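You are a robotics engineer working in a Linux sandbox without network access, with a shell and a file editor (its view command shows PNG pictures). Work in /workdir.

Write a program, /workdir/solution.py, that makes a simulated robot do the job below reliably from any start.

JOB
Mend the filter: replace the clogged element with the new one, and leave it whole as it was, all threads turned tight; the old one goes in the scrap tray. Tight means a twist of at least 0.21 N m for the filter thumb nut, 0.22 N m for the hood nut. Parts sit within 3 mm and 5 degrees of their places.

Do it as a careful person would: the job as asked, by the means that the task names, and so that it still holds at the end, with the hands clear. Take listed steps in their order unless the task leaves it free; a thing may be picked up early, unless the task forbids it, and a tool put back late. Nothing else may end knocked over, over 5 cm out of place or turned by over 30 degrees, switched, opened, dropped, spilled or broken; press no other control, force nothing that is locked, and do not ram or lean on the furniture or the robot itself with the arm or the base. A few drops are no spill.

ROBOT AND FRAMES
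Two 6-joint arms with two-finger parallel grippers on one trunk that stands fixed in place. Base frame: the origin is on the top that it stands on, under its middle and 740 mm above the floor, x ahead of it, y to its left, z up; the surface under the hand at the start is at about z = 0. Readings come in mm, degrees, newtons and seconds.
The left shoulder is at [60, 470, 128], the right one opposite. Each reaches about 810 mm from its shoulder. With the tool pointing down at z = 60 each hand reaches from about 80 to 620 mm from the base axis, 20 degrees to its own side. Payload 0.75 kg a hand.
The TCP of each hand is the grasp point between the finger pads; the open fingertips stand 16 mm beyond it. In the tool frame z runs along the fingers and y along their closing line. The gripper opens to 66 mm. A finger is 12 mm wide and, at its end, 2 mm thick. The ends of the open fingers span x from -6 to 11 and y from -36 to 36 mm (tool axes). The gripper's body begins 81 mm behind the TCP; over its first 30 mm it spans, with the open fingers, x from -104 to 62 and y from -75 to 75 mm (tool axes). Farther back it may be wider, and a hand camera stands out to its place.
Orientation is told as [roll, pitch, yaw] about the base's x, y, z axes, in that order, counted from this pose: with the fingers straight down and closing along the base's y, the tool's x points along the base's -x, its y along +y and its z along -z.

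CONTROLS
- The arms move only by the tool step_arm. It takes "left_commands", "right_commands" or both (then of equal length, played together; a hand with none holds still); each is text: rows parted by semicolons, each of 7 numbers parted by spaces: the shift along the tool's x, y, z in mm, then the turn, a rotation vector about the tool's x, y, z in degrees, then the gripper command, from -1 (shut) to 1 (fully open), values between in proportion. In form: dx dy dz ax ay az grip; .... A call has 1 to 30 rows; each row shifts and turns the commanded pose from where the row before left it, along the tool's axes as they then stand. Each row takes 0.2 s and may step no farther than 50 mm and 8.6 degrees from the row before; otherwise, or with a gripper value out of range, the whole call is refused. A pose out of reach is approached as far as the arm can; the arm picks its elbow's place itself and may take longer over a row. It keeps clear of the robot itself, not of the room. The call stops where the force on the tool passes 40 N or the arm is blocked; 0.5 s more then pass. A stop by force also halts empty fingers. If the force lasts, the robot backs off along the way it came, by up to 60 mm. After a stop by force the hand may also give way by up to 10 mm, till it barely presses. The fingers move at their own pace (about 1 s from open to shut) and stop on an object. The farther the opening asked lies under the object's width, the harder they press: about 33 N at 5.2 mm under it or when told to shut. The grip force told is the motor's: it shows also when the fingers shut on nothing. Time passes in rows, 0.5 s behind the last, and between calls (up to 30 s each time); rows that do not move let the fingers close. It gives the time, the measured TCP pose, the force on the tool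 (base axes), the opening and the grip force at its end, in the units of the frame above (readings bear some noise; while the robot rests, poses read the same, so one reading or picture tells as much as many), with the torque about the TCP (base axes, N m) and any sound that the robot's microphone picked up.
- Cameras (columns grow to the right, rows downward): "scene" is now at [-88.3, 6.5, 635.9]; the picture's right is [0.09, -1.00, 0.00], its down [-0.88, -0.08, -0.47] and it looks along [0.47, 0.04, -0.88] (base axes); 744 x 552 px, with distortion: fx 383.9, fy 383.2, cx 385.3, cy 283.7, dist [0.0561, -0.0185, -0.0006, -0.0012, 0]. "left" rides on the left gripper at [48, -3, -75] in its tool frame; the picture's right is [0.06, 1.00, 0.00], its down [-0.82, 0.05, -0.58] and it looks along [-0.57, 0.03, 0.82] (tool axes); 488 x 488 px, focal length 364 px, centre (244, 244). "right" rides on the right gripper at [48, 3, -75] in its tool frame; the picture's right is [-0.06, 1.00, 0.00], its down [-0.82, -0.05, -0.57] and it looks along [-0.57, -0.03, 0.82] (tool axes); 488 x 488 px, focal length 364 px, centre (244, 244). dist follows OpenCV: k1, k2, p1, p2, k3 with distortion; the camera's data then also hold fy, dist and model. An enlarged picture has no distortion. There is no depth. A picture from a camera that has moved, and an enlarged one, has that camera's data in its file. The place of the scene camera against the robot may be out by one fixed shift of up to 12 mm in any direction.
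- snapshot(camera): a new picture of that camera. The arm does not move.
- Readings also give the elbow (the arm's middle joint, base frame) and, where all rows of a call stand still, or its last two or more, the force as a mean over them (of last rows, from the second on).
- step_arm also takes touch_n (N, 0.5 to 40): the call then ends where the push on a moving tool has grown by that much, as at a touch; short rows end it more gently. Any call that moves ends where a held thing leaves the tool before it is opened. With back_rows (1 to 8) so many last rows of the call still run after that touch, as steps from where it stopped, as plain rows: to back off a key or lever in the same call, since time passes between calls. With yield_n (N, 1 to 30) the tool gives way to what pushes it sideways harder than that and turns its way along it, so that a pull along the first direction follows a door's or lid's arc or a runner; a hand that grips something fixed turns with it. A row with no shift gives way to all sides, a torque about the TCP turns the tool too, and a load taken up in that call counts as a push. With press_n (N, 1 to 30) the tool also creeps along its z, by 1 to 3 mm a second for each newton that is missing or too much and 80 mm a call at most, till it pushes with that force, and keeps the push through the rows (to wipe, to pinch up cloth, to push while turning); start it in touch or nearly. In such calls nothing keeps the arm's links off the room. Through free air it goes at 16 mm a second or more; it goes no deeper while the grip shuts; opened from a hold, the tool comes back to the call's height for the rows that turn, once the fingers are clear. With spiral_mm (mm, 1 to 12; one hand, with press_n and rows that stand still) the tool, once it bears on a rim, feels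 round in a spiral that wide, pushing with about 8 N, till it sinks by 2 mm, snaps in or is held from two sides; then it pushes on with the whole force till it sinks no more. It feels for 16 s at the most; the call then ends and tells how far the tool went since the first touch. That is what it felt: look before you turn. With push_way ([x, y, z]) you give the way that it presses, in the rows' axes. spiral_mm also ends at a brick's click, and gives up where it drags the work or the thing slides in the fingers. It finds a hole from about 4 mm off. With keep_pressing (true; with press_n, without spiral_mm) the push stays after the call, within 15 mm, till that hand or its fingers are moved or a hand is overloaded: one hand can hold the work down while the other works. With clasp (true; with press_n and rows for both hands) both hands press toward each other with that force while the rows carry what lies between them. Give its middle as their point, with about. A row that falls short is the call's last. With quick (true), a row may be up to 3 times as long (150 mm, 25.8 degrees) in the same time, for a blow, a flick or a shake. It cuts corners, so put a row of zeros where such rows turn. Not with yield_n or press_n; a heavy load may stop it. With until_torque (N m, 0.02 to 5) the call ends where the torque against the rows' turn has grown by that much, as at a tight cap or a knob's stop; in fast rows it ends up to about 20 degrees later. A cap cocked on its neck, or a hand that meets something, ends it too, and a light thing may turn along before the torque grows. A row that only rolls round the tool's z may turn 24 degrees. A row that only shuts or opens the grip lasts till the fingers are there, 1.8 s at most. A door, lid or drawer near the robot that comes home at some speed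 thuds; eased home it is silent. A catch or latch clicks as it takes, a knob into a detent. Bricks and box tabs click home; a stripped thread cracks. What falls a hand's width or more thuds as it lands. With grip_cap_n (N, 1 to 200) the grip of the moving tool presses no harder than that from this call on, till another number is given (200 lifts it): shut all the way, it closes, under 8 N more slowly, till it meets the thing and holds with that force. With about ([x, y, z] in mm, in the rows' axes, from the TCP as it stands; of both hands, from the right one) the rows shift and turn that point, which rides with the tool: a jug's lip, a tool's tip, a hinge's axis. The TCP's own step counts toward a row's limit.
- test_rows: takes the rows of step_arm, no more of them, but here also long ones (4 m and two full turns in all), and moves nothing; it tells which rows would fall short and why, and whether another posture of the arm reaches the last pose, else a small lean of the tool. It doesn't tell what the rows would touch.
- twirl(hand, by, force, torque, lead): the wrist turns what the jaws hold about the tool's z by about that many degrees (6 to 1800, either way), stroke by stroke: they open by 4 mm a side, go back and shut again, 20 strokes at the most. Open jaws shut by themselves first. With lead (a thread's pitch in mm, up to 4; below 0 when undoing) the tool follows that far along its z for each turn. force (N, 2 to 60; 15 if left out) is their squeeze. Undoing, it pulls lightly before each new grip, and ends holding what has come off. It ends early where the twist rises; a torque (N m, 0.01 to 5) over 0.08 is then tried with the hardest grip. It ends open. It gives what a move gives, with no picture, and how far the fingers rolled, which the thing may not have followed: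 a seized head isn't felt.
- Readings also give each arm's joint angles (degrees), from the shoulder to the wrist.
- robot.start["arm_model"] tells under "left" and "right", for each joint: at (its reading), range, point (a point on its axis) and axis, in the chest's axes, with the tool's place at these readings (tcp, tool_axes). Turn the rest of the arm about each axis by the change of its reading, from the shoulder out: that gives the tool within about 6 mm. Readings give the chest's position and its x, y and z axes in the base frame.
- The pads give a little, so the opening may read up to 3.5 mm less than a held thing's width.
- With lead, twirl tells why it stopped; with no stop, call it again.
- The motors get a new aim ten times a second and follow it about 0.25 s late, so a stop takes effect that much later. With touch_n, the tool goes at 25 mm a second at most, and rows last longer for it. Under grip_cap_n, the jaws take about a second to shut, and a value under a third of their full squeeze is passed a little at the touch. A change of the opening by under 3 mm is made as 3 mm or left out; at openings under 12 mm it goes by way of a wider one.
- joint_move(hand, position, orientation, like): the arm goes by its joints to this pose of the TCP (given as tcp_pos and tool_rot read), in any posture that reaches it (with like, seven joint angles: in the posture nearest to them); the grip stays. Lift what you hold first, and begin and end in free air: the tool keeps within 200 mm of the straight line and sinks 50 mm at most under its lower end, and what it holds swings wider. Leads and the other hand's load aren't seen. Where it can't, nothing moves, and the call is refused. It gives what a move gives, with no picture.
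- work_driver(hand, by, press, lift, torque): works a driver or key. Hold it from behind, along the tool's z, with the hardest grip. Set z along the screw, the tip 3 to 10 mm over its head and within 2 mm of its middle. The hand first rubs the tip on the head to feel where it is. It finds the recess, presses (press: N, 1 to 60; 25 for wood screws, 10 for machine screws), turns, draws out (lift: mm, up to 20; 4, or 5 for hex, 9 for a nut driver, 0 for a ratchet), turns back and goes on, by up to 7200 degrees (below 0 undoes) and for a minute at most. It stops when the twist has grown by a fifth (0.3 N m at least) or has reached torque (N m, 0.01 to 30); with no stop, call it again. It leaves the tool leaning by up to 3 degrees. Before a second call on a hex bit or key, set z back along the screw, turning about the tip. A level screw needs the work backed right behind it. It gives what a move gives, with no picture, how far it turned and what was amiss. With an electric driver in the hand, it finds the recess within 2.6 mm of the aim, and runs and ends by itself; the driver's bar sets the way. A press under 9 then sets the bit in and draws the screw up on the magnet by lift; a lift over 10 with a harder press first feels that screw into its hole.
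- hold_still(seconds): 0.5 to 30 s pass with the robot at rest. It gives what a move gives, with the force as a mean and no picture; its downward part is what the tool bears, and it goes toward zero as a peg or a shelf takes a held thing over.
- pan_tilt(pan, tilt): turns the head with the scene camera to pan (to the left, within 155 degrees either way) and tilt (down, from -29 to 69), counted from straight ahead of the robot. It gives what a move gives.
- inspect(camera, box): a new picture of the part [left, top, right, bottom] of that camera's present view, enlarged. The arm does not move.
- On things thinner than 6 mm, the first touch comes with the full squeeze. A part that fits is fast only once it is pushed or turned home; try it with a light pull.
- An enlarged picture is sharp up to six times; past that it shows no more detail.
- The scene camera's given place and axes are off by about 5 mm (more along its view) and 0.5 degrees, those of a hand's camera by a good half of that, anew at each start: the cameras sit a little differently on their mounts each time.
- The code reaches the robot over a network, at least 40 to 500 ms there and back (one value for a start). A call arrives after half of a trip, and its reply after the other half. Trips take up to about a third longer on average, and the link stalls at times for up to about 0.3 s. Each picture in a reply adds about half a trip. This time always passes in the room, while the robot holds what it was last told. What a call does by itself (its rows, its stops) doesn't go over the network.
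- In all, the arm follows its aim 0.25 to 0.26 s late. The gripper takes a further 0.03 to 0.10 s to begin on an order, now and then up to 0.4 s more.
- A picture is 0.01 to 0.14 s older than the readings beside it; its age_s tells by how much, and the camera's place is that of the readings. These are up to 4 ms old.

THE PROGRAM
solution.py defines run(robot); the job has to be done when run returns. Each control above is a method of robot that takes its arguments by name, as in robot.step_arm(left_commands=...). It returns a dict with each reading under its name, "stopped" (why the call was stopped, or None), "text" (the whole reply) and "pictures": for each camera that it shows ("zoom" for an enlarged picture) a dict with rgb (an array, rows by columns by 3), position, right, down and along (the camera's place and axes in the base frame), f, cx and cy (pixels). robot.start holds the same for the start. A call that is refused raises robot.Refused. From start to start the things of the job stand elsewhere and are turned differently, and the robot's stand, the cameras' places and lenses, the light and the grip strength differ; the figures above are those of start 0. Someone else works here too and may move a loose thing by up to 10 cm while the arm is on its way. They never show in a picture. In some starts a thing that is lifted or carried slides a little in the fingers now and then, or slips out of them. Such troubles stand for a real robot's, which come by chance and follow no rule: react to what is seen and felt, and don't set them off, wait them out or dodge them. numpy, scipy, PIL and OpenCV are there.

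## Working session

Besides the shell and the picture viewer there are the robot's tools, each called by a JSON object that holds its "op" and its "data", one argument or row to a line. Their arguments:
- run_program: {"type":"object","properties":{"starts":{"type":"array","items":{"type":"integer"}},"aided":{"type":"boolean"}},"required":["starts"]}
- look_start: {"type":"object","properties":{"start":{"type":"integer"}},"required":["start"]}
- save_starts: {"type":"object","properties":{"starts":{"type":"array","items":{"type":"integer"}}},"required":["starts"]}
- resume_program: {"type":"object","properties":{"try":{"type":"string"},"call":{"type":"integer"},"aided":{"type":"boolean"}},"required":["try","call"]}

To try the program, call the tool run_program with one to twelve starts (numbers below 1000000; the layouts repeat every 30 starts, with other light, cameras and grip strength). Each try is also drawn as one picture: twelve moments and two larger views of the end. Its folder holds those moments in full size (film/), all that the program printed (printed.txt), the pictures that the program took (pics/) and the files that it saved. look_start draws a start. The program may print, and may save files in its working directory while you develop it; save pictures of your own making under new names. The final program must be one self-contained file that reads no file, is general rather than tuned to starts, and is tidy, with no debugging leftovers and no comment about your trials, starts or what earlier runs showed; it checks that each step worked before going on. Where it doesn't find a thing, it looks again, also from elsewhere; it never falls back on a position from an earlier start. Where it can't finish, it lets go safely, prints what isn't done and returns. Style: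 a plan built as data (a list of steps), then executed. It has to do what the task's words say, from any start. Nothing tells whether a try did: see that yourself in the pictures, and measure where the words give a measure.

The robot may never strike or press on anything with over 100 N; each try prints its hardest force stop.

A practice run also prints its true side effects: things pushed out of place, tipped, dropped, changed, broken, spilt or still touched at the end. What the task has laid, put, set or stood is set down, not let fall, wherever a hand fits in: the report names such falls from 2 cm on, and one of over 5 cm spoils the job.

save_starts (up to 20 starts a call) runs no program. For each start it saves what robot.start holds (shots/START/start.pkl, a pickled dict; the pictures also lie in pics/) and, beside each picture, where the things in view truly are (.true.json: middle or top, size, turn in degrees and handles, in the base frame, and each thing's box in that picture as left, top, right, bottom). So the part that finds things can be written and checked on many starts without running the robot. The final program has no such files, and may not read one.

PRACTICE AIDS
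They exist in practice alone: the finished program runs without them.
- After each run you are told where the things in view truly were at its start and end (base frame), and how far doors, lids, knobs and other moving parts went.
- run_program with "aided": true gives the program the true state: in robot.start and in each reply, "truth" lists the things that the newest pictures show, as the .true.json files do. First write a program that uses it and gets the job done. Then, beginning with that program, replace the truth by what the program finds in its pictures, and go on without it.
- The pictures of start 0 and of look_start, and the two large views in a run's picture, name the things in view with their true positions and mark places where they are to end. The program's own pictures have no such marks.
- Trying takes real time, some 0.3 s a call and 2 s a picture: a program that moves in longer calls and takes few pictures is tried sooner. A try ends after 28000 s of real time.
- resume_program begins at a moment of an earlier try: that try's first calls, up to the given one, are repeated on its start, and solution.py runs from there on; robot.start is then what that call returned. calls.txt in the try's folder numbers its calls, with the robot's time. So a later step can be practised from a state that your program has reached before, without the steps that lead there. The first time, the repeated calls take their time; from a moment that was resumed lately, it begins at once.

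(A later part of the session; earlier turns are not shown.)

```bash
cd /workdir; ls; ls dev dev/src; cat dev/build.sh; cat dev/src/1_geometry.py dev/src/2_parts.py
```

```text
dev
pics
runs
shots
solution.py
start0
dev:
V.pkl
V2.pkl
VF.pkl
a1.py
a10.py
a2.py
a3.py
a4.py
a5.py
a6.py
a7.py
a8.py
a9.py
base0.py
build.sh
fit0.py
kin.py
lib.py
lib0.py
m.png
mont.py
src
t.py
t1.py
vis0.py

dev/src:
1_geometry.py
2_parts.py
3_vision.py
4_arm.py
#!/bin/bash
# usage: build.sh [tail files...]  -> ../solution.py ; always refreshes lib.py
cd /workdir/dev
cat src/*.py > lib.py
cat lib.py "$@" > ../solution.py
"""Mend the mist filter: take it apart, swap the clogged element for the new one, build it up again.

Lengths are in mm, angles in degrees, forces in N. Poses are 4 x 4 matrices; a part's frame lies
in the middle of its underside, with z along its axis.
"""
from dataclasses import dataclass
from itertools import product

import cv2
import numpy as np
from numpy.linalg import inv, norm
from scipy.optimize import least_squares
from scipy.spatial.transform import Rotation


class Trouble(Exception):
    """A step did not work out."""


# ---------------------------------------------------------------- geometry

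UP = np.array([0.0, 0.0, 1.0])
FINGERS_DOWN = np.diag([-1.0, 1.0, -1.0])


def pose(place=(0, 0, 0), axes=np.eye(3)):
    matrix = np.eye(4)
    matrix[:3, :3], matrix[:3, 3] = axes, place
    return matrix


def spin(axis, degrees):
    """Rotation matrix about axis 0, 1 or 2."""
    c, s = np.cos(np.radians(degrees)), np.sin(np.radians(degrees))
    i, j = (axis + 1) % 3, (axis + 2) % 3
    matrix = np.eye(3)
    matrix[i, i], matrix[i, j], matrix[j, i], matrix[j, j] = c, -s, s, c
    return matrix


def turned(vector):
    return Rotation.from_rotvec(vector, degrees=True).as_matrix()


def turn_of(axes):
    return Rotation.from_matrix(axes).as_rotvec(degrees=True)


def carried(frame, points):
    """Points given in a frame, told in that frame's parent."""
    return np.asarray(points, float) @ frame[:3, :3].T + frame[:3, 3]


def shifted(frame, by):
    return pose(frame[:3, 3] + by, frame[:3, :3])


def nudged(frame, change):
    """The frame shifted by change[:3] and turned about its origin by change[3:], in the parent's axes."""
    return pose(frame[:3, 3] + change[:3], turned(change[3:6]) @ frame[:3, :3])


def tilt_of(frame):
    return np.degrees(np.arccos(np.clip(frame[2, 2], -1, 1)))


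def bearing(vector):
    return np.degrees(np.arctan2(vector[1], vector[0]))


def tool_axes(heading, lean=0.0):
    """Fingers down, the camera looking toward the heading, the fingertips leaning that way too."""
    return spin(2, heading) @ spin(1, -lean) @ FINGERS_DOWN


def between(start, end, share):
    turn = turn_of(end[:3, :3] @ start[:3, :3].T)
    return nudged(start, share * np.r_[end[:3, 3] - start[:3, 3], turn])


# ---------------------------------------------------------------- the things of the job

@dataclass(frozen=True)
class Shape:
    """A round thing as a pile of tiers (radius, from z, to z), and other edges that it shows."""
    name: str
    tiers: tuple = ()
    rings: tuple = ()           # further round edges: (radius, z)
    lines: tuple = ()           # straight edges: (from, to)
    seat: float = 0.0           # height of its underside in the whole filter
    width: float = 0.0          # where the fingers take it
    tips: float = 0.0           # height of the fingertips then, over its underside
    weight: float = 0.0

    @property
    def height(self):
        return max(top for _, _, top in self.tiers)

    @property
    def radius(self):
        return max(radius for radius, _, _ in self.tiers)


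def rectangle(x, y, z):
    corners = [(x, y, z), (-x, y, z), (-x, -y, z), (x, -y, z)]
    return tuple(zip(corners, corners[1:] + corners[:1]))


ROD_TOP = 162.0
BASE = Shape("filter base", ((40, 6, 20), (32, 20, 28), (12.5, 28, 34), (4, 34, 122), (3, 122, ROD_TOP)),
             lines=rectangle(49.8, 64.8, 6))
ELEMENT = dict(tiers=((25, 0, 3.5), (23.5, 3.5, 41.5), (25, 41.5, 45)), rings=((13, 45),),
               seat=28, width=50, tips=35, weight=0.3)
OLD_ELEMENT = Shape("clogged element", **ELEMENT)
NEW_ELEMENT = Shape("new element", **ELEMENT)
BAFFLE = Shape("baffle disc", ((27, 0, 9),), ((5.5, 9),), seat=73, width=54, tips=1.5, weight=0.3)
CHARCOAL = Shape("charcoal cartridge", ((23, 0, 20),), ((5.5, 20),), seat=82, width=46, tips=3, weight=0.3)
CLAMP = Shape("clamp disc", ((20, 0, 9),), ((5.5, 9),), seat=102, width=40, tips=1.5, weight=0.3)
THUMB_NUT = Shape("filter thumb nut", ((8, 0, 4), (14, 4, 13)), ((4.5, 13),), seat=111, width=28, tips=2, weight=0.3)
HOOD = Shape("filter hood", ((37.5, 111, 114.5), (14, 114.5, 130)), ((4.5, 130),), seat=20, width=28, tips=118, weight=1.0)
HOOD_NUT = Shape("hood nut", ((9, 0, 7.5), (18, 7.5, 18.2), (16.2, 18.2, 20)), seat=150, width=36, tips=2, weight=0.2)
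STACK = (OLD_ELEMENT, BAFFLE, CHARCOAL, CLAMP, THUMB_NUT, HOOD, HOOD_NUT)
```

```bash
cd /workdir; cat dev/src/3_vision.py
```

```text
# ---------------------------------------------------------------- seeing

class View:
    """A picture with its camera. The mask tells which pixels show the room, not the fingers."""

    def __init__(self, picture, frame=None):
        self.rgb = np.asarray(picture["rgb"], np.float32)
        self.frame = camera_frame(picture) if frame is None else frame
        self.focal = np.array([picture["f"], picture.get("fy", picture["f"])], float)
        self.centre = np.array([picture["cx"], picture["cy"]], float) - 0.5
        self.distortion = np.array(picture.get("dist", np.zeros(5)), float)
        self.smooth = cv2.GaussianBlur(self.rgb, (0, 0), 0.7)
        self.mask = np.zeros(self.rgb.shape[:2], np.uint8)
        self.mask[3:-3, 3:-3] = 1
        self.slopes = {}

    def project(self, points, frame=None):
        frame = self.frame if frame is None else frame
        local = (points - frame[:3, 3]) @ frame[:3, :3]
        flat = local[..., :2] / np.maximum(local[..., 2:], 1.0)
        if self.distortion.any():
            square = np.minimum((flat ** 2).sum(-1, keepdims=True), 3.0)
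            flat = flat * (1 + square * (self.distortion[0] + square * self.distortion[1]))
        return flat * self.focal + self.centre

    def across(self, points, tangents):
        """Pixels of edge points, and the unit vectors across the edge there."""
        pixels = self.project(points)
        along = self.project(points + 0.1 * tangents) - pixels
        along /= norm(along, axis=-1, keepdims=True) + 1e-12
        return pixels, np.stack([-along[..., 1], along[..., 0]], -1)

    def cells(self, pixels):
        rows, columns = self.mask.shape
        whole = np.rint(pixels).astype(int)
        return np.clip(whole[..., 1], 0, rows - 1), np.clip(whole[..., 0], 0, columns - 1)

    def shows(self, pixels):
        return self.mask[self.cells(pixels)] > 0

    def scale_at(self, point):
        """Pixels a millimetre."""
        return self.focal[0] / max((point - self.frame[:3, 3]) @ self.frame[:3, 2], 20.0)

    def slope(self, blur):
        """Per pixel: strength of the edge times (cos, sin) of twice its normal's angle."""
        if blur not in self.slopes:
            image = cv2.GaussianBlur(np.log(self.rgb + 25), (0, 0), blur)
            dx, dy = (cv2.Sobel(image, -1, *order) * blur / 8 for order in ((1, 0), (0, 1)))
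            field = np.stack([(dx * dx - dy * dy).mean(2), 2 * (dx * dy).mean(2)], -1)
            size = norm(field, axis=2, keepdims=True) + 1e-12
            self.slopes[blur] = field / size * np.minimum(np.sqrt(size) / 0.05, 1) * self.mask[..., None]
        return self.slopes[blur]

    def nearest_edges(self, pixels, normals, reach):
        """How far along each normal the picture's edge lies, and whether there is one."""
        steps = np.arange(-np.ceil(reach) - 1, np.ceil(reach) + 1.1, 0.5)
        sideways = normals[:, ::-1] * [1, -1]
        profile = 0
        for aside in (-1.2, 0, 1.2):
            spots = ((pixels + aside * sideways)[:, None] + normals[:, None] * steps[:, None]).astype(np.float32)
            profile = profile + cv2.remap(self.smooth, spots, None, cv2.INTER_LINEAR, borderMode=cv2.BORDER_REPLICATE) / 3
        jump = norm(profile[:, 2:] - profile[:, :-2], axis=2)
        before, here, after = jump[:, :-2], jump[:, 1:-1], jump[:, 2:]
        contrast = here / (profile[:, 2:-2].mean(2) + 25)
        merit = np.minimum(contrast, 0.2) * ((here >= before) & (here > after)) * np.exp(-(steps[2:-2] / reach) ** 2)
        best = np.arange(len(pixels)), merit.argmax(1)
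        fine = (before - after)[best] / np.minimum((before + after - 2 * here)[best], -1e-6)
        return steps[2:-2][best[1]] + np.clip(fine, -1, 1) / 4, (merit[best] > 0) & (contrast[best] > 0.04)


def camera_frame(picture):
    left, _, right = np.linalg.svd(np.array([picture["right"], picture["down"], picture["along"]], float).T)
    return pose(picture["position"], left @ right)


def edge_points(shape, eye, gap):
    """Points on a shape's edges and outline as seen from the eye, about gap apart, and their tangents."""
    points, tangents = [], []
    lines, rings = list(shape.lines), list(shape.rings)
    for radius, foot, top in shape.tiers:
        rings += [(radius, foot), (radius, top)] if top - foot > 2 else [(radius, top)]
        if top - foot > 4:
            spread = np.degrees(np.arccos(min(radius / max(norm(eye[:2]), 1e-6), 1.0)))
            for side in (-spread, spread):
                rim = spin(2, bearing(eye) + side)[:, 0] * radius
                lines.append((rim + foot * UP, rim + top * UP))
    for radius, z in rings:
        angle = np.linspace(0, 2 * np.pi, max(int(2 * np.pi * radius / gap), 12), endpoint=False)
        points.append(np.stack([radius * np.cos(angle), radius * np.sin(angle), z + 0 * angle], 1))
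        tangents.append(np.stack([-np.sin(angle), np.cos(angle), 0 * angle], 1))
    for start, end in lines:
        way = np.subtract(end, start)
        shares = np.linspace(0, 1, max(int(norm(way) / gap), 2) + 2)[1:-1, None]
        points.append(start + shares * way)
        tangents.append(np.tile(way / norm(way), (len(shares), 1)))
    return np.vstack(points), np.vstack(tangents)


def hidden(points, eye, things):
    """Which points lie behind or within one of the things, each a (shape, frame)."""
    covered = np.zeros(len(points), bool)
    for shape, frame in things:
        back = inv(frame)
        start = carried(back, eye)
        rays = carried(back, points) - start + 1e-9
        square, dot = (rays[:, :2] ** 2).sum(1), rays[:, :2] @ start[:2]
        for radius, foot, top in shape.tiers:
            root = dot ** 2 - square * (start[:2] @ start[:2] - (radius - 0.3) ** 2)
            half = np.sqrt(np.maximum(root, 0))
            ends = (np.array([[foot - 0.01], [top - 0.2]]) - start[2]) / rays[:, 2]
            enter = np.maximum(np.maximum((-dot - half) / square, ends.min(0)), 0)
            leave = np.minimum(np.minimum((-dot + half) / square, ends.max(0)), 1)
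            covered |= (root > 0) & (enter < leave - 0.002)
    return covered


def visible_edges(view, things, others=(), gap=2.5):
    """The edge points of the things that neither they nor the others hide, with their tangents."""
    eye = view.frame[:3, 3]
    points, tangents = [], []
    for shape, frame in things:
        own, along = edge_points(shape, carried(inv(frame), eye), gap)
        points.append(carried(frame, own))
        tangents.append(along @ frame[:3, :3].T)
    points, tangents = np.vstack(points), np.vstack(tangents)
    seen = ~hidden(points, eye, list(things) + list(others))
    return points[seen], tangents[seen]


def best_shift(view, points, tangents, shifts, grid):
    """Of the shifts, which lie grid apart, the one that lays the edges best on the picture's, and its score."""
    middle = shifts.mean(0)
    _, normals = view.across(points + middle, tangents)
    doubled = np.stack([normals[:, 0] ** 2 - normals[:, 1] ** 2, 2 * normals[:, 0] * normals[:, 1]], -1)
    blur = max(round(0.6 * grid * view.scale_at(points.mean(0) + middle) * 2) / 2, 1.0)
    cells = view.cells(view.project(points + shifts[:, None]))
    counted = np.maximum(view.mask[cells].sum(1), 0.6 * len(points))
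    scores = (view.slope(blur)[cells] * doubled).sum((1, 2)) / counted
    return shifts[scores.argmax()], scores.max()


def lattice(reach, grid):
    """Shifts up to reach = (x, y, z) either way."""
    steps = [np.arange(-(r // grid), r // grid + 1) * grid for r in reach]
    return np.stack(np.meshgrid(*steps), -1).reshape(-1, 3).astype(float)


@dataclass
class Match:
    """Edge points of a model and the lines in a picture on which they were found."""
    view: View
    points: np.ndarray
    spots: np.ndarray
    normals: np.ndarray
    sought: int

    def misses(self, move=np.eye(4), camera=None):
        return ((self.view.project(carried(move, self.points), camera) - self.spots) * self.normals).sum(1)


def match_edges(view, points, tangents, reach):
    pixels, normals = view.across(points, tangents)
    shown = view.shows(pixels)
    if shown.sum() < 12:
        return Match(view, points[:0], pixels[:0], normals[:0], 12)
    points, pixels, normals = points[shown], pixels[shown], normals[shown]
    off, found = view.nearest_edges(pixels, normals, reach)
    return Match(view, points[found], (pixels + normals * off[:, None])[found], normals[found], len(points))


def solve(misses, start, leeway, noise):
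    """Robust fit: the misses, in pixels, count less beyond noise; leeway is each value's likely size."""
    values = np.array(start, float)
    steps = np.diag(np.minimum(leeway, 1.0) * 1e-3)
    for _ in range(4):
        now = misses(values)
        slopes = np.stack([(misses(values + step) - now) / step.sum() for step in steps], 1)
        weights = 1 / (1 + (now / noise) ** 2) / (3 * noise) ** 2
        values -= np.linalg.solve(slopes.T * weights @ slopes + np.diag(1 / np.square(leeway)),
                                  slopes.T * weights @ now + values / np.square(leeway))
    return values


def fit(view, things, leeway, others=(), reaches=(5, 3, 2, 1.5, 1.5)):
    """Move the things as one, within the leeway, onto the picture's edges.

    Gives the move and the share of their edges that the picture bears out.
    """
    shape, frame = things[0]
    pivot = pose(carried(frame, UP * shape.height / 2))
    change, back = np.zeros(6), inv(pivot)
    for reach in reaches:
        move = nudged(pivot, change) @ back
        match = match_edges(view, *visible_edges(view, [(s, move @ f) for s, f in things], others), reach)
        if len(match.points) < 12:
            return move, 0.0
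        undo = back @ inv(move)
        change = solve(lambda x: match.misses(nudged(pivot, x) @ undo), change, leeway, reach / 4)
    close = np.abs(match.misses(nudged(pivot, change) @ undo)) < 0.9
    return nudged(pivot, change) @ back, close.sum() / max(match.sought, 40)


def locate(view, things, reach, leeway, others=(), grid=1.5):
    """Search within reach = (x, y, z) of where the things are thought to be, then fit them."""
    points, tangents = visible_edges(view, things, others, 3.5)
    if len(points) < 12:
        return np.eye(4), 0.0
    jump = pose(best_shift(view, points, tangents, lattice(reach, grid), grid)[0])
    move, share = fit(view, [(shape, jump @ frame) for shape, frame in things], leeway, others)
    return move @ jump, share


def finger_corners(width, side):
    """In the tool frame: the tip's far and near inner corners, its near outer one, and points up two edges."""
    corners = np.array([(-1.95, 0, 16.5), (7.65, 0.1, 16.5), (7.65, 1.95, 16.5), (12.7, 12.7, -8), (-22.5, 5.7, -40)])
    return (corners + [0, width / 2, 0]) * [1, side, 1]


def mask_fingers(view, tool, width):
    for side in (1, -1):
        far, near, outer, back, inner = finger_corners(width, side)
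        outline = [far, near, outer, outer + 2.2 * (back - outer), (0, side * (width / 2 + 30), -55), far + 1.4 * (inner - far)]
        polygon = np.rint(view.project(carried(tool, outline))).astype(np.int32)
        cv2.fillPoly(view.mask, [polygon], 0)
        cv2.polylines(view.mask, [polygon], True, 0, 7)


def camera_on_tool(picture, given, width):
    """Where a hand camera truly sits on its tool, found from the fingers in its picture."""
    view, edges = View(picture, given), []
    for side in (1, -1):
        far, near, outer, back, inner = finger_corners(width, side)
        edges += [(near, far), (outer, back), (far, inner)]
    points, tangents = edge_points(Shape("fingers", lines=tuple(edges)), UP, 1.2)
    start = np.r_[-best_shift(view, points, tangents, lattice((8, 8, 8), 1.0), 1.0)[0], 0, 0, 0]
    change = start
    for reach in (5, 3, 2, 1.5):
        view.frame = nudged(given, change)
        match = match_edges(view, points, tangents, reach)
        change = solve(lambda x: match.misses(camera=nudged(given, x)), change, [3, 3, 3, 0.25, 0.25, 0.25], reach / 4)
    share = (np.abs(match.misses(camera=nudged(given, change))) < 0.9).sum() / match.sought
    return nudged(given, change), share
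```

```bash
cd /workdir; cat dev/src/4_arm.py; cat dev/mont.py
```

```text
# ---------------------------------------------------------------- the arms

UPPER_ARM, FOREARM, HAND, ELBOW_CRANK = 305.85, 300.0, 199.7, 11.23
FLANGE = spin(1, 90)
LOWEST = np.array([-170, -95, 30, -170, 15, -168])          # joint angles that moves keep within
HIGHEST = np.array([170, 66, 170, 170, 122, 168])
STIFFNESS = np.array([1.3, 2.3, 3.2, 0.4, 1.3, 0.15])       # N m a degree
FULL_OPENING = 66.0
TIP = 16.5                                                  # fingertips beyond the TCP


class Arm:
    """One arm, moved in joint angles with its sag and friction made up for.

    A joint rests anywhere within a band round its command. `way` tells for each joint at which
    end of the band (-1 to 1) it is being pulled, and `drift` what else it was seen to lag when
    going down and up. `offsets` and `shift` lead from the readings to the true pose.
    """

    def __init__(self, robot, side):
        self.robot, self.side = robot, side
        self.mirror = 1 if side == "right" else -1
        self.shoulder = np.array([60.0, -470.0 * self.mirror, 128.0])
        self.offsets, self.shift = np.zeros(6), np.zeros(3)
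        self.way, self.drift = np.zeros(6), np.zeros((2, 6))
        self.opening, self.load = FULL_OPENING, 0.0
        self.read(robot.start)
        self.given_mount = inv(self.forward(self.joints)) @ camera_frame(robot.start["pictures"][side])
        self.mount = self.given_mount
        self.resync()

    # kinematics

    def links(self, joints):
        """Points on and directions of the six axes, and the tool's pose."""
        waist = spin(2, self.mirror * joints[0])
        elbow = self.shoulder + waist @ spin(1, joints[1] + ELBOW_CRANK)[:, 2] * UPPER_ARM
        forearm = waist @ spin(1, joints[1] + joints[2] - 90)
        wrist = elbow + forearm[:, 0] * FOREARM
        rolled = forearm @ spin(0, self.mirror * joints[3])
        hand = rolled @ spin(1, joints[4])
        tool = pose(wrist + hand[:, 0] * HAND, hand @ spin(0, self.mirror * joints[5]) @ FLANGE)
        axes = [self.mirror * UP, waist[:, 1], waist[:, 1], self.mirror * forearm[:, 0], rolled[:, 1], self.mirror * hand[:, 0]]
        return np.array([self.shoulder, self.shoulder, elbow, wrist, wrist, wrist]), np.array(axes), tool

    def forward(self, joints):
        return self.links(joints)[2]

    def inverse(self, tool):
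        wrist = tool[:3, 3] - tool[:3, 2] * HAND - self.shoulder
        bend = np.arccos(np.clip((wrist @ wrist - UPPER_ARM ** 2 - FOREARM ** 2) / (2 * UPPER_ARM * FOREARM), -1, 1))
        slant = np.arctan2(norm(wrist[:2]), wrist[2]) - np.arctan2(FOREARM * np.sin(bend), UPPER_ARM + FOREARM * np.cos(bend))
        bend, slant = np.degrees([bend, slant])
        rest = (spin(2, bearing(wrist)) @ spin(1, slant + bend - 90)).T @ tool[:3, :3] @ FLANGE.T
        return np.array([self.mirror * bearing(wrist), slant - ELBOW_CRANK, bend + ELBOW_CRANK,
                         self.mirror * bearing([-rest[2, 0], rest[1, 0]]), tilt_of(rest[::-1, ::-1]),
                         self.mirror * bearing([rest[0, 2], rest[0, 1]])])

    def tool_at(self, joints):
        return shifted(self.forward(joints + self.offsets), self.shift)

    def joints_for(self, tool):
        return self.inverse(shifted(tool, -self.shift)) - self.offsets

    def reaches(self, tool):
        joints = self.joints_for(tool)
        return bool(np.all(joints > LOWEST) and np.all(joints < HIGHEST))

    def heading_to(self, place):
        return bearing(np.asarray(place)[:2] - self.shoulder[:2])

    @property
    def tool(self):
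        return self.tool_at(self.joints)

    # sag and friction

    def give(self, joints, force):
        """How far the command has to lead each joint for the tool to push with this force."""
        points, axes, tool = self.links(joints)
        return np.cross(axes, tool[:3, 3] - points) @ force / 1000 / STIFFNESS

    def band(self, joints):
        """The middle and the half width of each joint's band."""
        points, _, tool = self.links(joints)
        out = [norm(p[:2] - self.shoulder[:2]) / 1000 for p in (points[2], points[3], tool[:3, 3])]
        moment = 8.8 * out[0] * np.sign(joints[1] + ELBOW_CRANK) + 8.8 * out[1] + 2.6 * out[2]
        middle = np.array([0, -0.19 * moment, -0.4, 0, 0, 0]) + self.give(joints, self.load * UP)
        return middle, np.array([0.21, 0.58 + 0.07 * moment, 0.46, 0.19, 0.27, 0.2])

    def lead(self, joints, way):
        middle, half = self.band(joints)
        return middle + way * half + (self.drift[0] * (1 - way) + self.drift[1] * (1 + way)) / 2

    def resync(self):
        """Work out the standing command from the motors' torques, after the robot has changed it."""
        points, axes, _ = self.links(self.joints)
        torques = np.r_[np.cross(axes[:3], points[3] - points[:3]) @ self.force / 1000, axes[3:] @ self.torque]
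        strain = -(torques - [0, 0.6, 0.2, 0, 0, 0]) / STIFFNESS
        self.way = np.clip(strain / self.band(self.joints)[1], -1, 1)
        self.drift[:] = 0
        self.aim = self.joints + self.lead(self.joints, 0) + strain

    # talking to the robot

    def read(self, reply):
        place, angles = reply[self.side + "_tcp_pos"], reply[self.side + "_tool_rot"]
        self.joints = self.inverse(pose(place, Rotation.from_euler("xyz", angles, degrees=True).as_matrix() @ FINGERS_DOWN))
        self.force = np.array(reply[self.side + "_ft_force"], float)
        self.torque = np.array(reply[self.side + "_wrist_torque"], float)
        self.width = reply[self.side + "_gripper_width"]
        self.stopped = reply["stopped"]

    def send(self, aims, **options):
        """Command these joint angles, one set a row. Tells whether all rows ran."""
        grip, rows, last = 2 * self.opening / FULL_OPENING - 1, [], self.forward(self.aim)
        for aim in aims:
            start, end = last, self.forward(aim)
            step = inv(start) @ end
            count = int(max(norm(step[:3, 3]) / 48, norm(turn_of(step[:3, :3])) / 8.4)) + 1
            for k in range(count):
                here = between(start, end, (k + 1) / count)
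                step, last = inv(last) @ here, here
                rows.append((" ".join(f"{v:.4f}" for v in (*step[:3, 3], *turn_of(step[:3, :3]), grip)), aim))
        for first in range(0, len(rows), 30):
            batch = rows[first:first + 30]
            self.read(self.robot.step_arm(**{self.side + "_commands": "; ".join(row for row, _ in batch)}, **options))
            if self.stopped:
                self.resync()
                return False
        self.aim = np.array(aims[-1])
        return True

    def follow(self, path, learn=True, **options):
        """Lead the joints through the path, taking up their slack first."""
        aims, last = [], self.joints
        for k, joints in enumerate(path):
            ahead = path[min(k + 2, len(path) - 1)] - last
            self.way = np.where(np.abs(ahead) > 0.025, np.sign(ahead), self.way * (k > 0))
            if k == 0:
                aims.append(last + self.lead(last, self.way))
            aims.append(joints + self.lead(joints, self.way))
            last = joints
        done = self.send(aims, **options)
        if done and learn:
            short = np.clip(last - self.joints, -1, 1)
            self.drift += 0.8 * short * np.array([np.where(self.way > 0, 0.7, 1), np.where(self.way < 0, 0.7, 1)])
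        return done

    def line(self, goal, pace):
        """Joint angles along the straight way to the goal, pace a row at most, eased at both ends."""
        start = self.tool
        length = max(norm(goal[:3, 3] - start[:3, 3]), 2 * norm(turn_of(goal[:3, :3] @ start[:3, :3].T)))
        return [self.joints_for(between(start, goal, share)) for share in eased(length, pace)]

    def miss(self, goal):
        """How far the tool is from the goal: mm and degrees."""
        step = inv(self.tool) @ goal
        return norm(step[:3, 3]), norm(turn_of(step[:3, :3]))

    def go(self, goal, pace=8.0, within=0.5):
        """Go straight to the goal through free air and close in on it."""
        for _ in range(7):
            if not self.follow(self.line(goal, pace)):
                return False
            if all(np.less(self.miss(goal), (within, within * 0.6))):
                break
        return True

    def relax(self, rows=1):
        """Put the command in the middle of the bands, where the arm neither pushes nor creeps."""
        self.way = np.zeros(6)
        return self.send([self.joints + self.lead(self.joints, self.way)] * rows)

    def grip(self, opening):
        self.opening = float(np.clip(opening, 0, FULL_OPENING))
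        self.relax(5)

    def look(self):
        picture = self.robot.snapshot(camera=self.side)["pictures"][self.side]
        self.joints = self.inverse(camera_frame(picture) @ inv(self.given_mount))
        view = View(picture, self.tool @ self.mount)
        view.picture, view.joints = picture, self.joints
        mask_fingers(view, self.tool, self.width)
        return view


def eased(length, pace):
    """Shares of a way, one a row, starting and ending gently."""
    rising, step = [], min(1.5, pace)
    while 2 * sum(rising) < length:
        rising.append(step)
        step = min(2 * step, pace)
    steps = np.array(rising + rising[::-1] if length > 1.5 else [1.0])
    return np.cumsum(steps) / steps.sum()


import sys,glob,numpy as np
from PIL import Image
def mont(files,cols,size,out='/workdir/dev/m.png'):
    ims=[]
    for f in files:
        im=Image.open(f).convert('RGB') if isinstance(f,str) else Image.fromarray(f)
        k=size/max(im.size); im=im.resize((round(im.size[0]*k),round(im.size[1]*k)),Image.LANCZOS); ims.append(im)
    w=max(i.size[0] for i in ims); h=max(i.size[1] for i in ims)
    M=Image.new('RGB',(w*cols,h*((len(ims)+cols-1)//cols)))
    for i,im in enumerate(ims): M.paste(im,(w*(i%cols),h*(i//cols)))
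    M.save(out)
if __name__=='__main__': mont(sys.argv[3:],int(sys.argv[1]),int(sys.argv[2]))
```

View /workdir/start0/pics/000_scene.png

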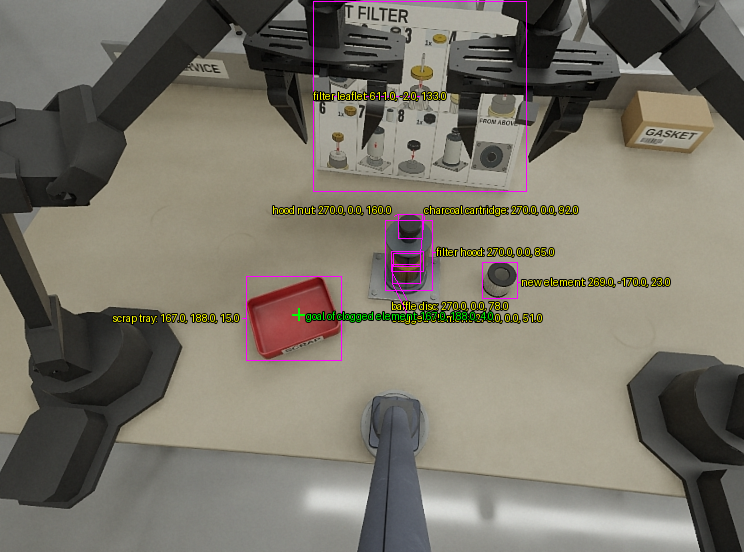

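```bash
cd /workdir; ls runs; ls runs/007_start0 runs/007_start0/pics | head -60; cat solution.py | tail -40; python3 - <<'E'
import json,glob
for s in range(30):
    t=json.load(open(glob.glob(f'shots/{s}/pics/*scene.true.json')[0]))
    T=t['things'] if isinstance(t,dict) and 'things' in t else t
    if s==0: print(str(t)[:1500])
E
```

```text
002_start1
004_start1
005_start0
006_start14
007_start0
007_start13
007_start14
007_start7
008_start0
009_start14
009_start7
runs/007_start0:
calls.txt
film
film.png
log.pkl
pics
printed.txt
solution.py

runs/007_start0/pics:
000_left.json
000_left.png
000_right.json
000_right.png
000_scene.json
000_scene.png
005_right.json
005_right.png
011_right.json
011_right.png
018_right.json
018_right.png
024_right.json
024_right.png
031_right.json
031_right.png
037_right.json
037_right.png
044_right.json
044_right.png
050_right.json
050_right.png
056_right.json
056_right.png
063_right.json
063_right.png
069_right.json
069_right.png
076_right.json
076_right.png
082_right.json
082_right.png
088_right.json
088_right.png
094_right.json
094_right.png
100_right.json
100_right.png
106_right.json
106_right.png
112_right.json
112_right.png
118_right.json
118_right.png
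123_right.json
123_right.png
129_right.json
129_right.png
135_right.json
135_right.png
def rz(a): c,s=np.cos(a),np.sin(a); return np.array([[c,-s,0],[s,c,0],[0,0,1]])
TOOL=np.array([[0,0,1.],[0,1,0],[-1,0,0]])
def fk(q,side,full=False):
    m=1 if side=='right' else -1
    a=np.radians(q); S=np.array([60,-470.*m,128])
    A=rz(m*a[0]); E=S+A@ry(a[1]+BEND)@[0,0,UP]
    B=A@ry(a[1]+a[2]-np.pi/2); W=E+B@[FORE,0,0]
    C=B@rx(m*a[3]); D=C@ry(a[4]); T=D@rx(m*a[5])@TOOL
    p=W+T[:,2]*HAND
    if full: return p,T,[S,S,E,W,W,W],[np.array([0,0,m*1.]),A[:,1],A[:,1],m*B[:,0],C[:,1],m*D[:,0]]
    return p,T
def ik(p,R,side):
    m=1 if side=='right' else -1
    S=np.array([60,-470.*m,128]); W=np.array(p)-R[:,2]*HAND-S
    az=np.arctan2(W[1],W[0]); r=np.hypot(W[0],W[1]); d=np.hypot(r,W[2])
    c=(d*d-UP*UP-FORE*FORE)/(2*UP*FORE)
    if c>1: return None
    e=np.arccos(c)
    sh=np.arctan2(r,W[2])-np.arctan2(FORE*np.sin(e),UP+FORE*np.cos(e))
    B=rz(az)@ry(sh+e-np.pi/2); M=B.T@R@TOOL.T
    q4=np.arctan2(M[1,0],-M[2,0]); q5=np.arccos(np.clip(M[0,0],-1,1)); q6=np.arctan2(M[0,1],M[0,2])
    return np.degrees([m*az,sh-BEND,e+BEND,m*q4,q5,m*q6])
def q6(l): return np.array([l[0],l[1],l[3],l[4],l[5],l[6]])
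def jac(q,side):
    p,T,P,Ax=fk(q,side,True)
    return np.array([np.r_[np.cross(a,p-o),a] for o,a in zip(P,Ax)]).T
def quiet(s,tag,dt=0): pass
Arm.show=quiet
def run(robot):
    out=[]
    for side,m in (('left',1),('right',-1)):
        A=Arm(robot,side)
        A.move([250,400*m,300],rot_of([0,0,0]))
        A.move([250,480*m,130],rot_of([0,15,0]))
        for g in (1,0.5,0,-0.5,-1):
            A.grip=g; A.move(A.cp,n=1,hold=3)
            r=robot.snapshot(camera=side)
            out.append((side,{a:b for a,b in A.r.items() if a!='pictures'},r['pictures'][side]))
            print(side,g,A.r[side+'_gripper_width'],A.r[side+'_gripper_force'])
    pickle.dump(out,open('log.pkl','wb'))
{'time_s': 0.0, 'things': [{'name': 'new element', 'centre': [269.0, -170.0, 23.0], 'size': [50.0, 50.0, 45.0], 'yaw': -55.0, 'tilt': 0, 'foot_top_z': [0.0, 45.0], 'box': [482, 262, 517, 298]}, {'name': 'baffle disc', 'centre': [270.0, 0.0, 78.0], 'size': [54.0, 54.0, 9.0], 'yaw': -90.0, 'tilt': 0, 'foot_top_z': [73.0, 82.0], 'box': [391, 251, 423, 271]}, {'name': 'charcoal cartridge', 'centre': [270.0, 0.0, 92.0], 'size': [46.0, 46.0, 20.0], 'yaw': -90.0, 'tilt': 0, 'foot_top_z': [82.0, 102.0], 'box': [393, 253, 420, 266]}, {'name': 'filter hood', 'centre': [270.0, 0.0, 85.0], 'size': [75.0, 75.0, 130.0], 'yaw': -90.0, 'tilt': 0, 'foot_top_z': [20.0, 150.0], 'box': [385, 220, 432, 290]}, {'name': 'hood nut', 'centre': [270.0, 0.0, 160.0], 'size': [36.0, 36.0, 20.0], 'yaw': -90.0, 'tilt': 0, 'foot_top_z': [150.0, 170.0], 'box': [398, 214, 422, 238]}, {'name': 'clogged element', 'centre': [270.0, 0.0, 51.0], 'size': [50.0, 50.0, 45.0], 'yaw': -90.0, 'tilt': 0, 'foot_top_z': [28.0, 73.0], 'box': [392, 264, 420, 283]}, {'name': 'scrap tray', 'top': [167.0, 188.0, 4.0], 'size': [134.0, 104.0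], 'yaw': -63.0}, {'name': 'scrap tray', 'centre': [167.0, 188.0, 15.0], 'size': [140.0, 110.0, 30.0], 'yaw': -63.0, 'tilt': 0, 'foot_top_z': [0.0, 30.0], 'box': [246, 276, 341, 360]}, {'name': 'filter leaflet', 'centre': [611.0, -2.0, 133.0], 'size': [420.0, 193.0, 265.0], 'yaw': -93.0, 'tilt': 0, 'foot_top_z': [0.0, 265.0], 'box': [313, 1, 526, 191]}]}
```

```bash
cd /workdir; cat > dev/layouts.py <<'E'
import json,glob,pickle
L={}
for s in range(30):
    d={}
    for f in glob.glob(f'/workdir/shots/{s}/pics/*.true.json'):
        for t in json.load(open(f))['things']:
            if 'centre' in t: d[t['name']]=t
    L[s]=d
if __name__=='__main__':
    for s,d in L.items():
        g=lambda n,k='centre': [int(v) for v in d[n][k][:2]] if n in d else None
        print(s,'F',g('hood nut') or g('filter hood'),'N',g('new element'),'T',g('scrap tray'),d.get('scrap tray',{}).get('yaw'),'L',g('filter leaflet'),d.get('filter leaflet',{}).get('yaw'))
E
python3 dev/layouts.py; cat runs/007_start0/calls.txt | head -12 | cut -c1-300
```

```text
0 F [270, 0] N [269, -170] T [167, 188] -63.0 L [611, -2] -93.0
1 F [270, -150] N [296, -308] T None None L [516, -135] -108.0
2 F [270, -50] N [376, 14] T [147, 75] -90.0 L [615, -62] -97.0
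3 F [220, 0] N [164, -207] T [227, 161] -92.0 L [441, -137] -102.0
4 F [270, -50] N [357, -164] T [141, 169] -117.0 L [571, -181] -100.0
5 F [270, -50] N [261, -258] T [257, 208] -73.0 L [589, 25] -78.0
6 F [220, 0] N [130, -123] T [291, 161] -80.0 L [565, 94] -74.0
7 F [170, -50] N [123, -226] T None None L [494, 13] -99.0
8 F [270, -50] N [475, -133] T [285, 178] -87.0 L [656, -38] -90.0
9 F [220, 0] N [121, -171] T [240, 219] -88.0 L [476, -93] -84.0
10 F [270, -50] N [296, -173] T [336, 160] -99.0 L None None
11 F [270, -50] N [104, -137] T [329, 183] -59.0 L [542, -157] -88.0
12 F [270, 0] N [127, 39] T [310, 245] -103.0 L [533, 76] -97.0
13 F [270, 50] N [184, 143] T [239, 273] -67.0 L [509, 173] -104.0
14 F [270, -100] N [363, -256] T None None L [568, -169] -84.0
15 F [270, -100] N [327, -244] T None None L [613, -196] -102.0
16 F [170, -100] N [181, -257] T None None L [448, -138] -94.0
17 F [170, -50] N [177, -243] T None None L [492, -143] -106.0
18 F [170, -50] N [184, -177] T [194, 191] -115.0 L [426, -173] -101.0
19 F [220, 0] N [170, -128] T [151, 161] -57.0 L [451, 131] -75.0
20 F [170, 0] N [201, -153] T [75, 251] -90.0 L [516, -24] -88.0
21 F [270, -100] N [148, -297] T None None L [494, -111] -84.0
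22 F [170, 0] N [215, -162] T [66, 225] -110.0 L [461, 3] -78.0
23 F [270, -100] N [189, -320] T None None L [512, -234] -98.0
24 F [270, -100] N [320, -257] T None None L [620, -149] -87.0
25 F [220, -100] N [76, -226] T None None L [580, -188] -96.0
26 F [220, -50] N [110, -205] T [346, 173] -128.0 L [445, -168] -93.0
27 F [270, 50] N [230, -144] T [160, 256] -69.0 L [543, 27] -110.0
28 F [270, 0] N [284, -148] T [209, 165] -72.0 L [526, -22] -104.0
29 F [270, 50] N [177, -83] T [268, 298] -92.0 L [623, 38] -105.0
1 3.3 s step_arm
2 5.2 s joint_move
3 6.5 s step_arm
4 6.8 s snapshot
5 8.3 s step_arm
6 10.2 s step_arm
7 11.9 s step_arm
8 13.4 s step_arm
9 13.8 s snapshot
10 15.8 s step_arm
11 17.7 s step_arm
12 19.6 s step_arm
```

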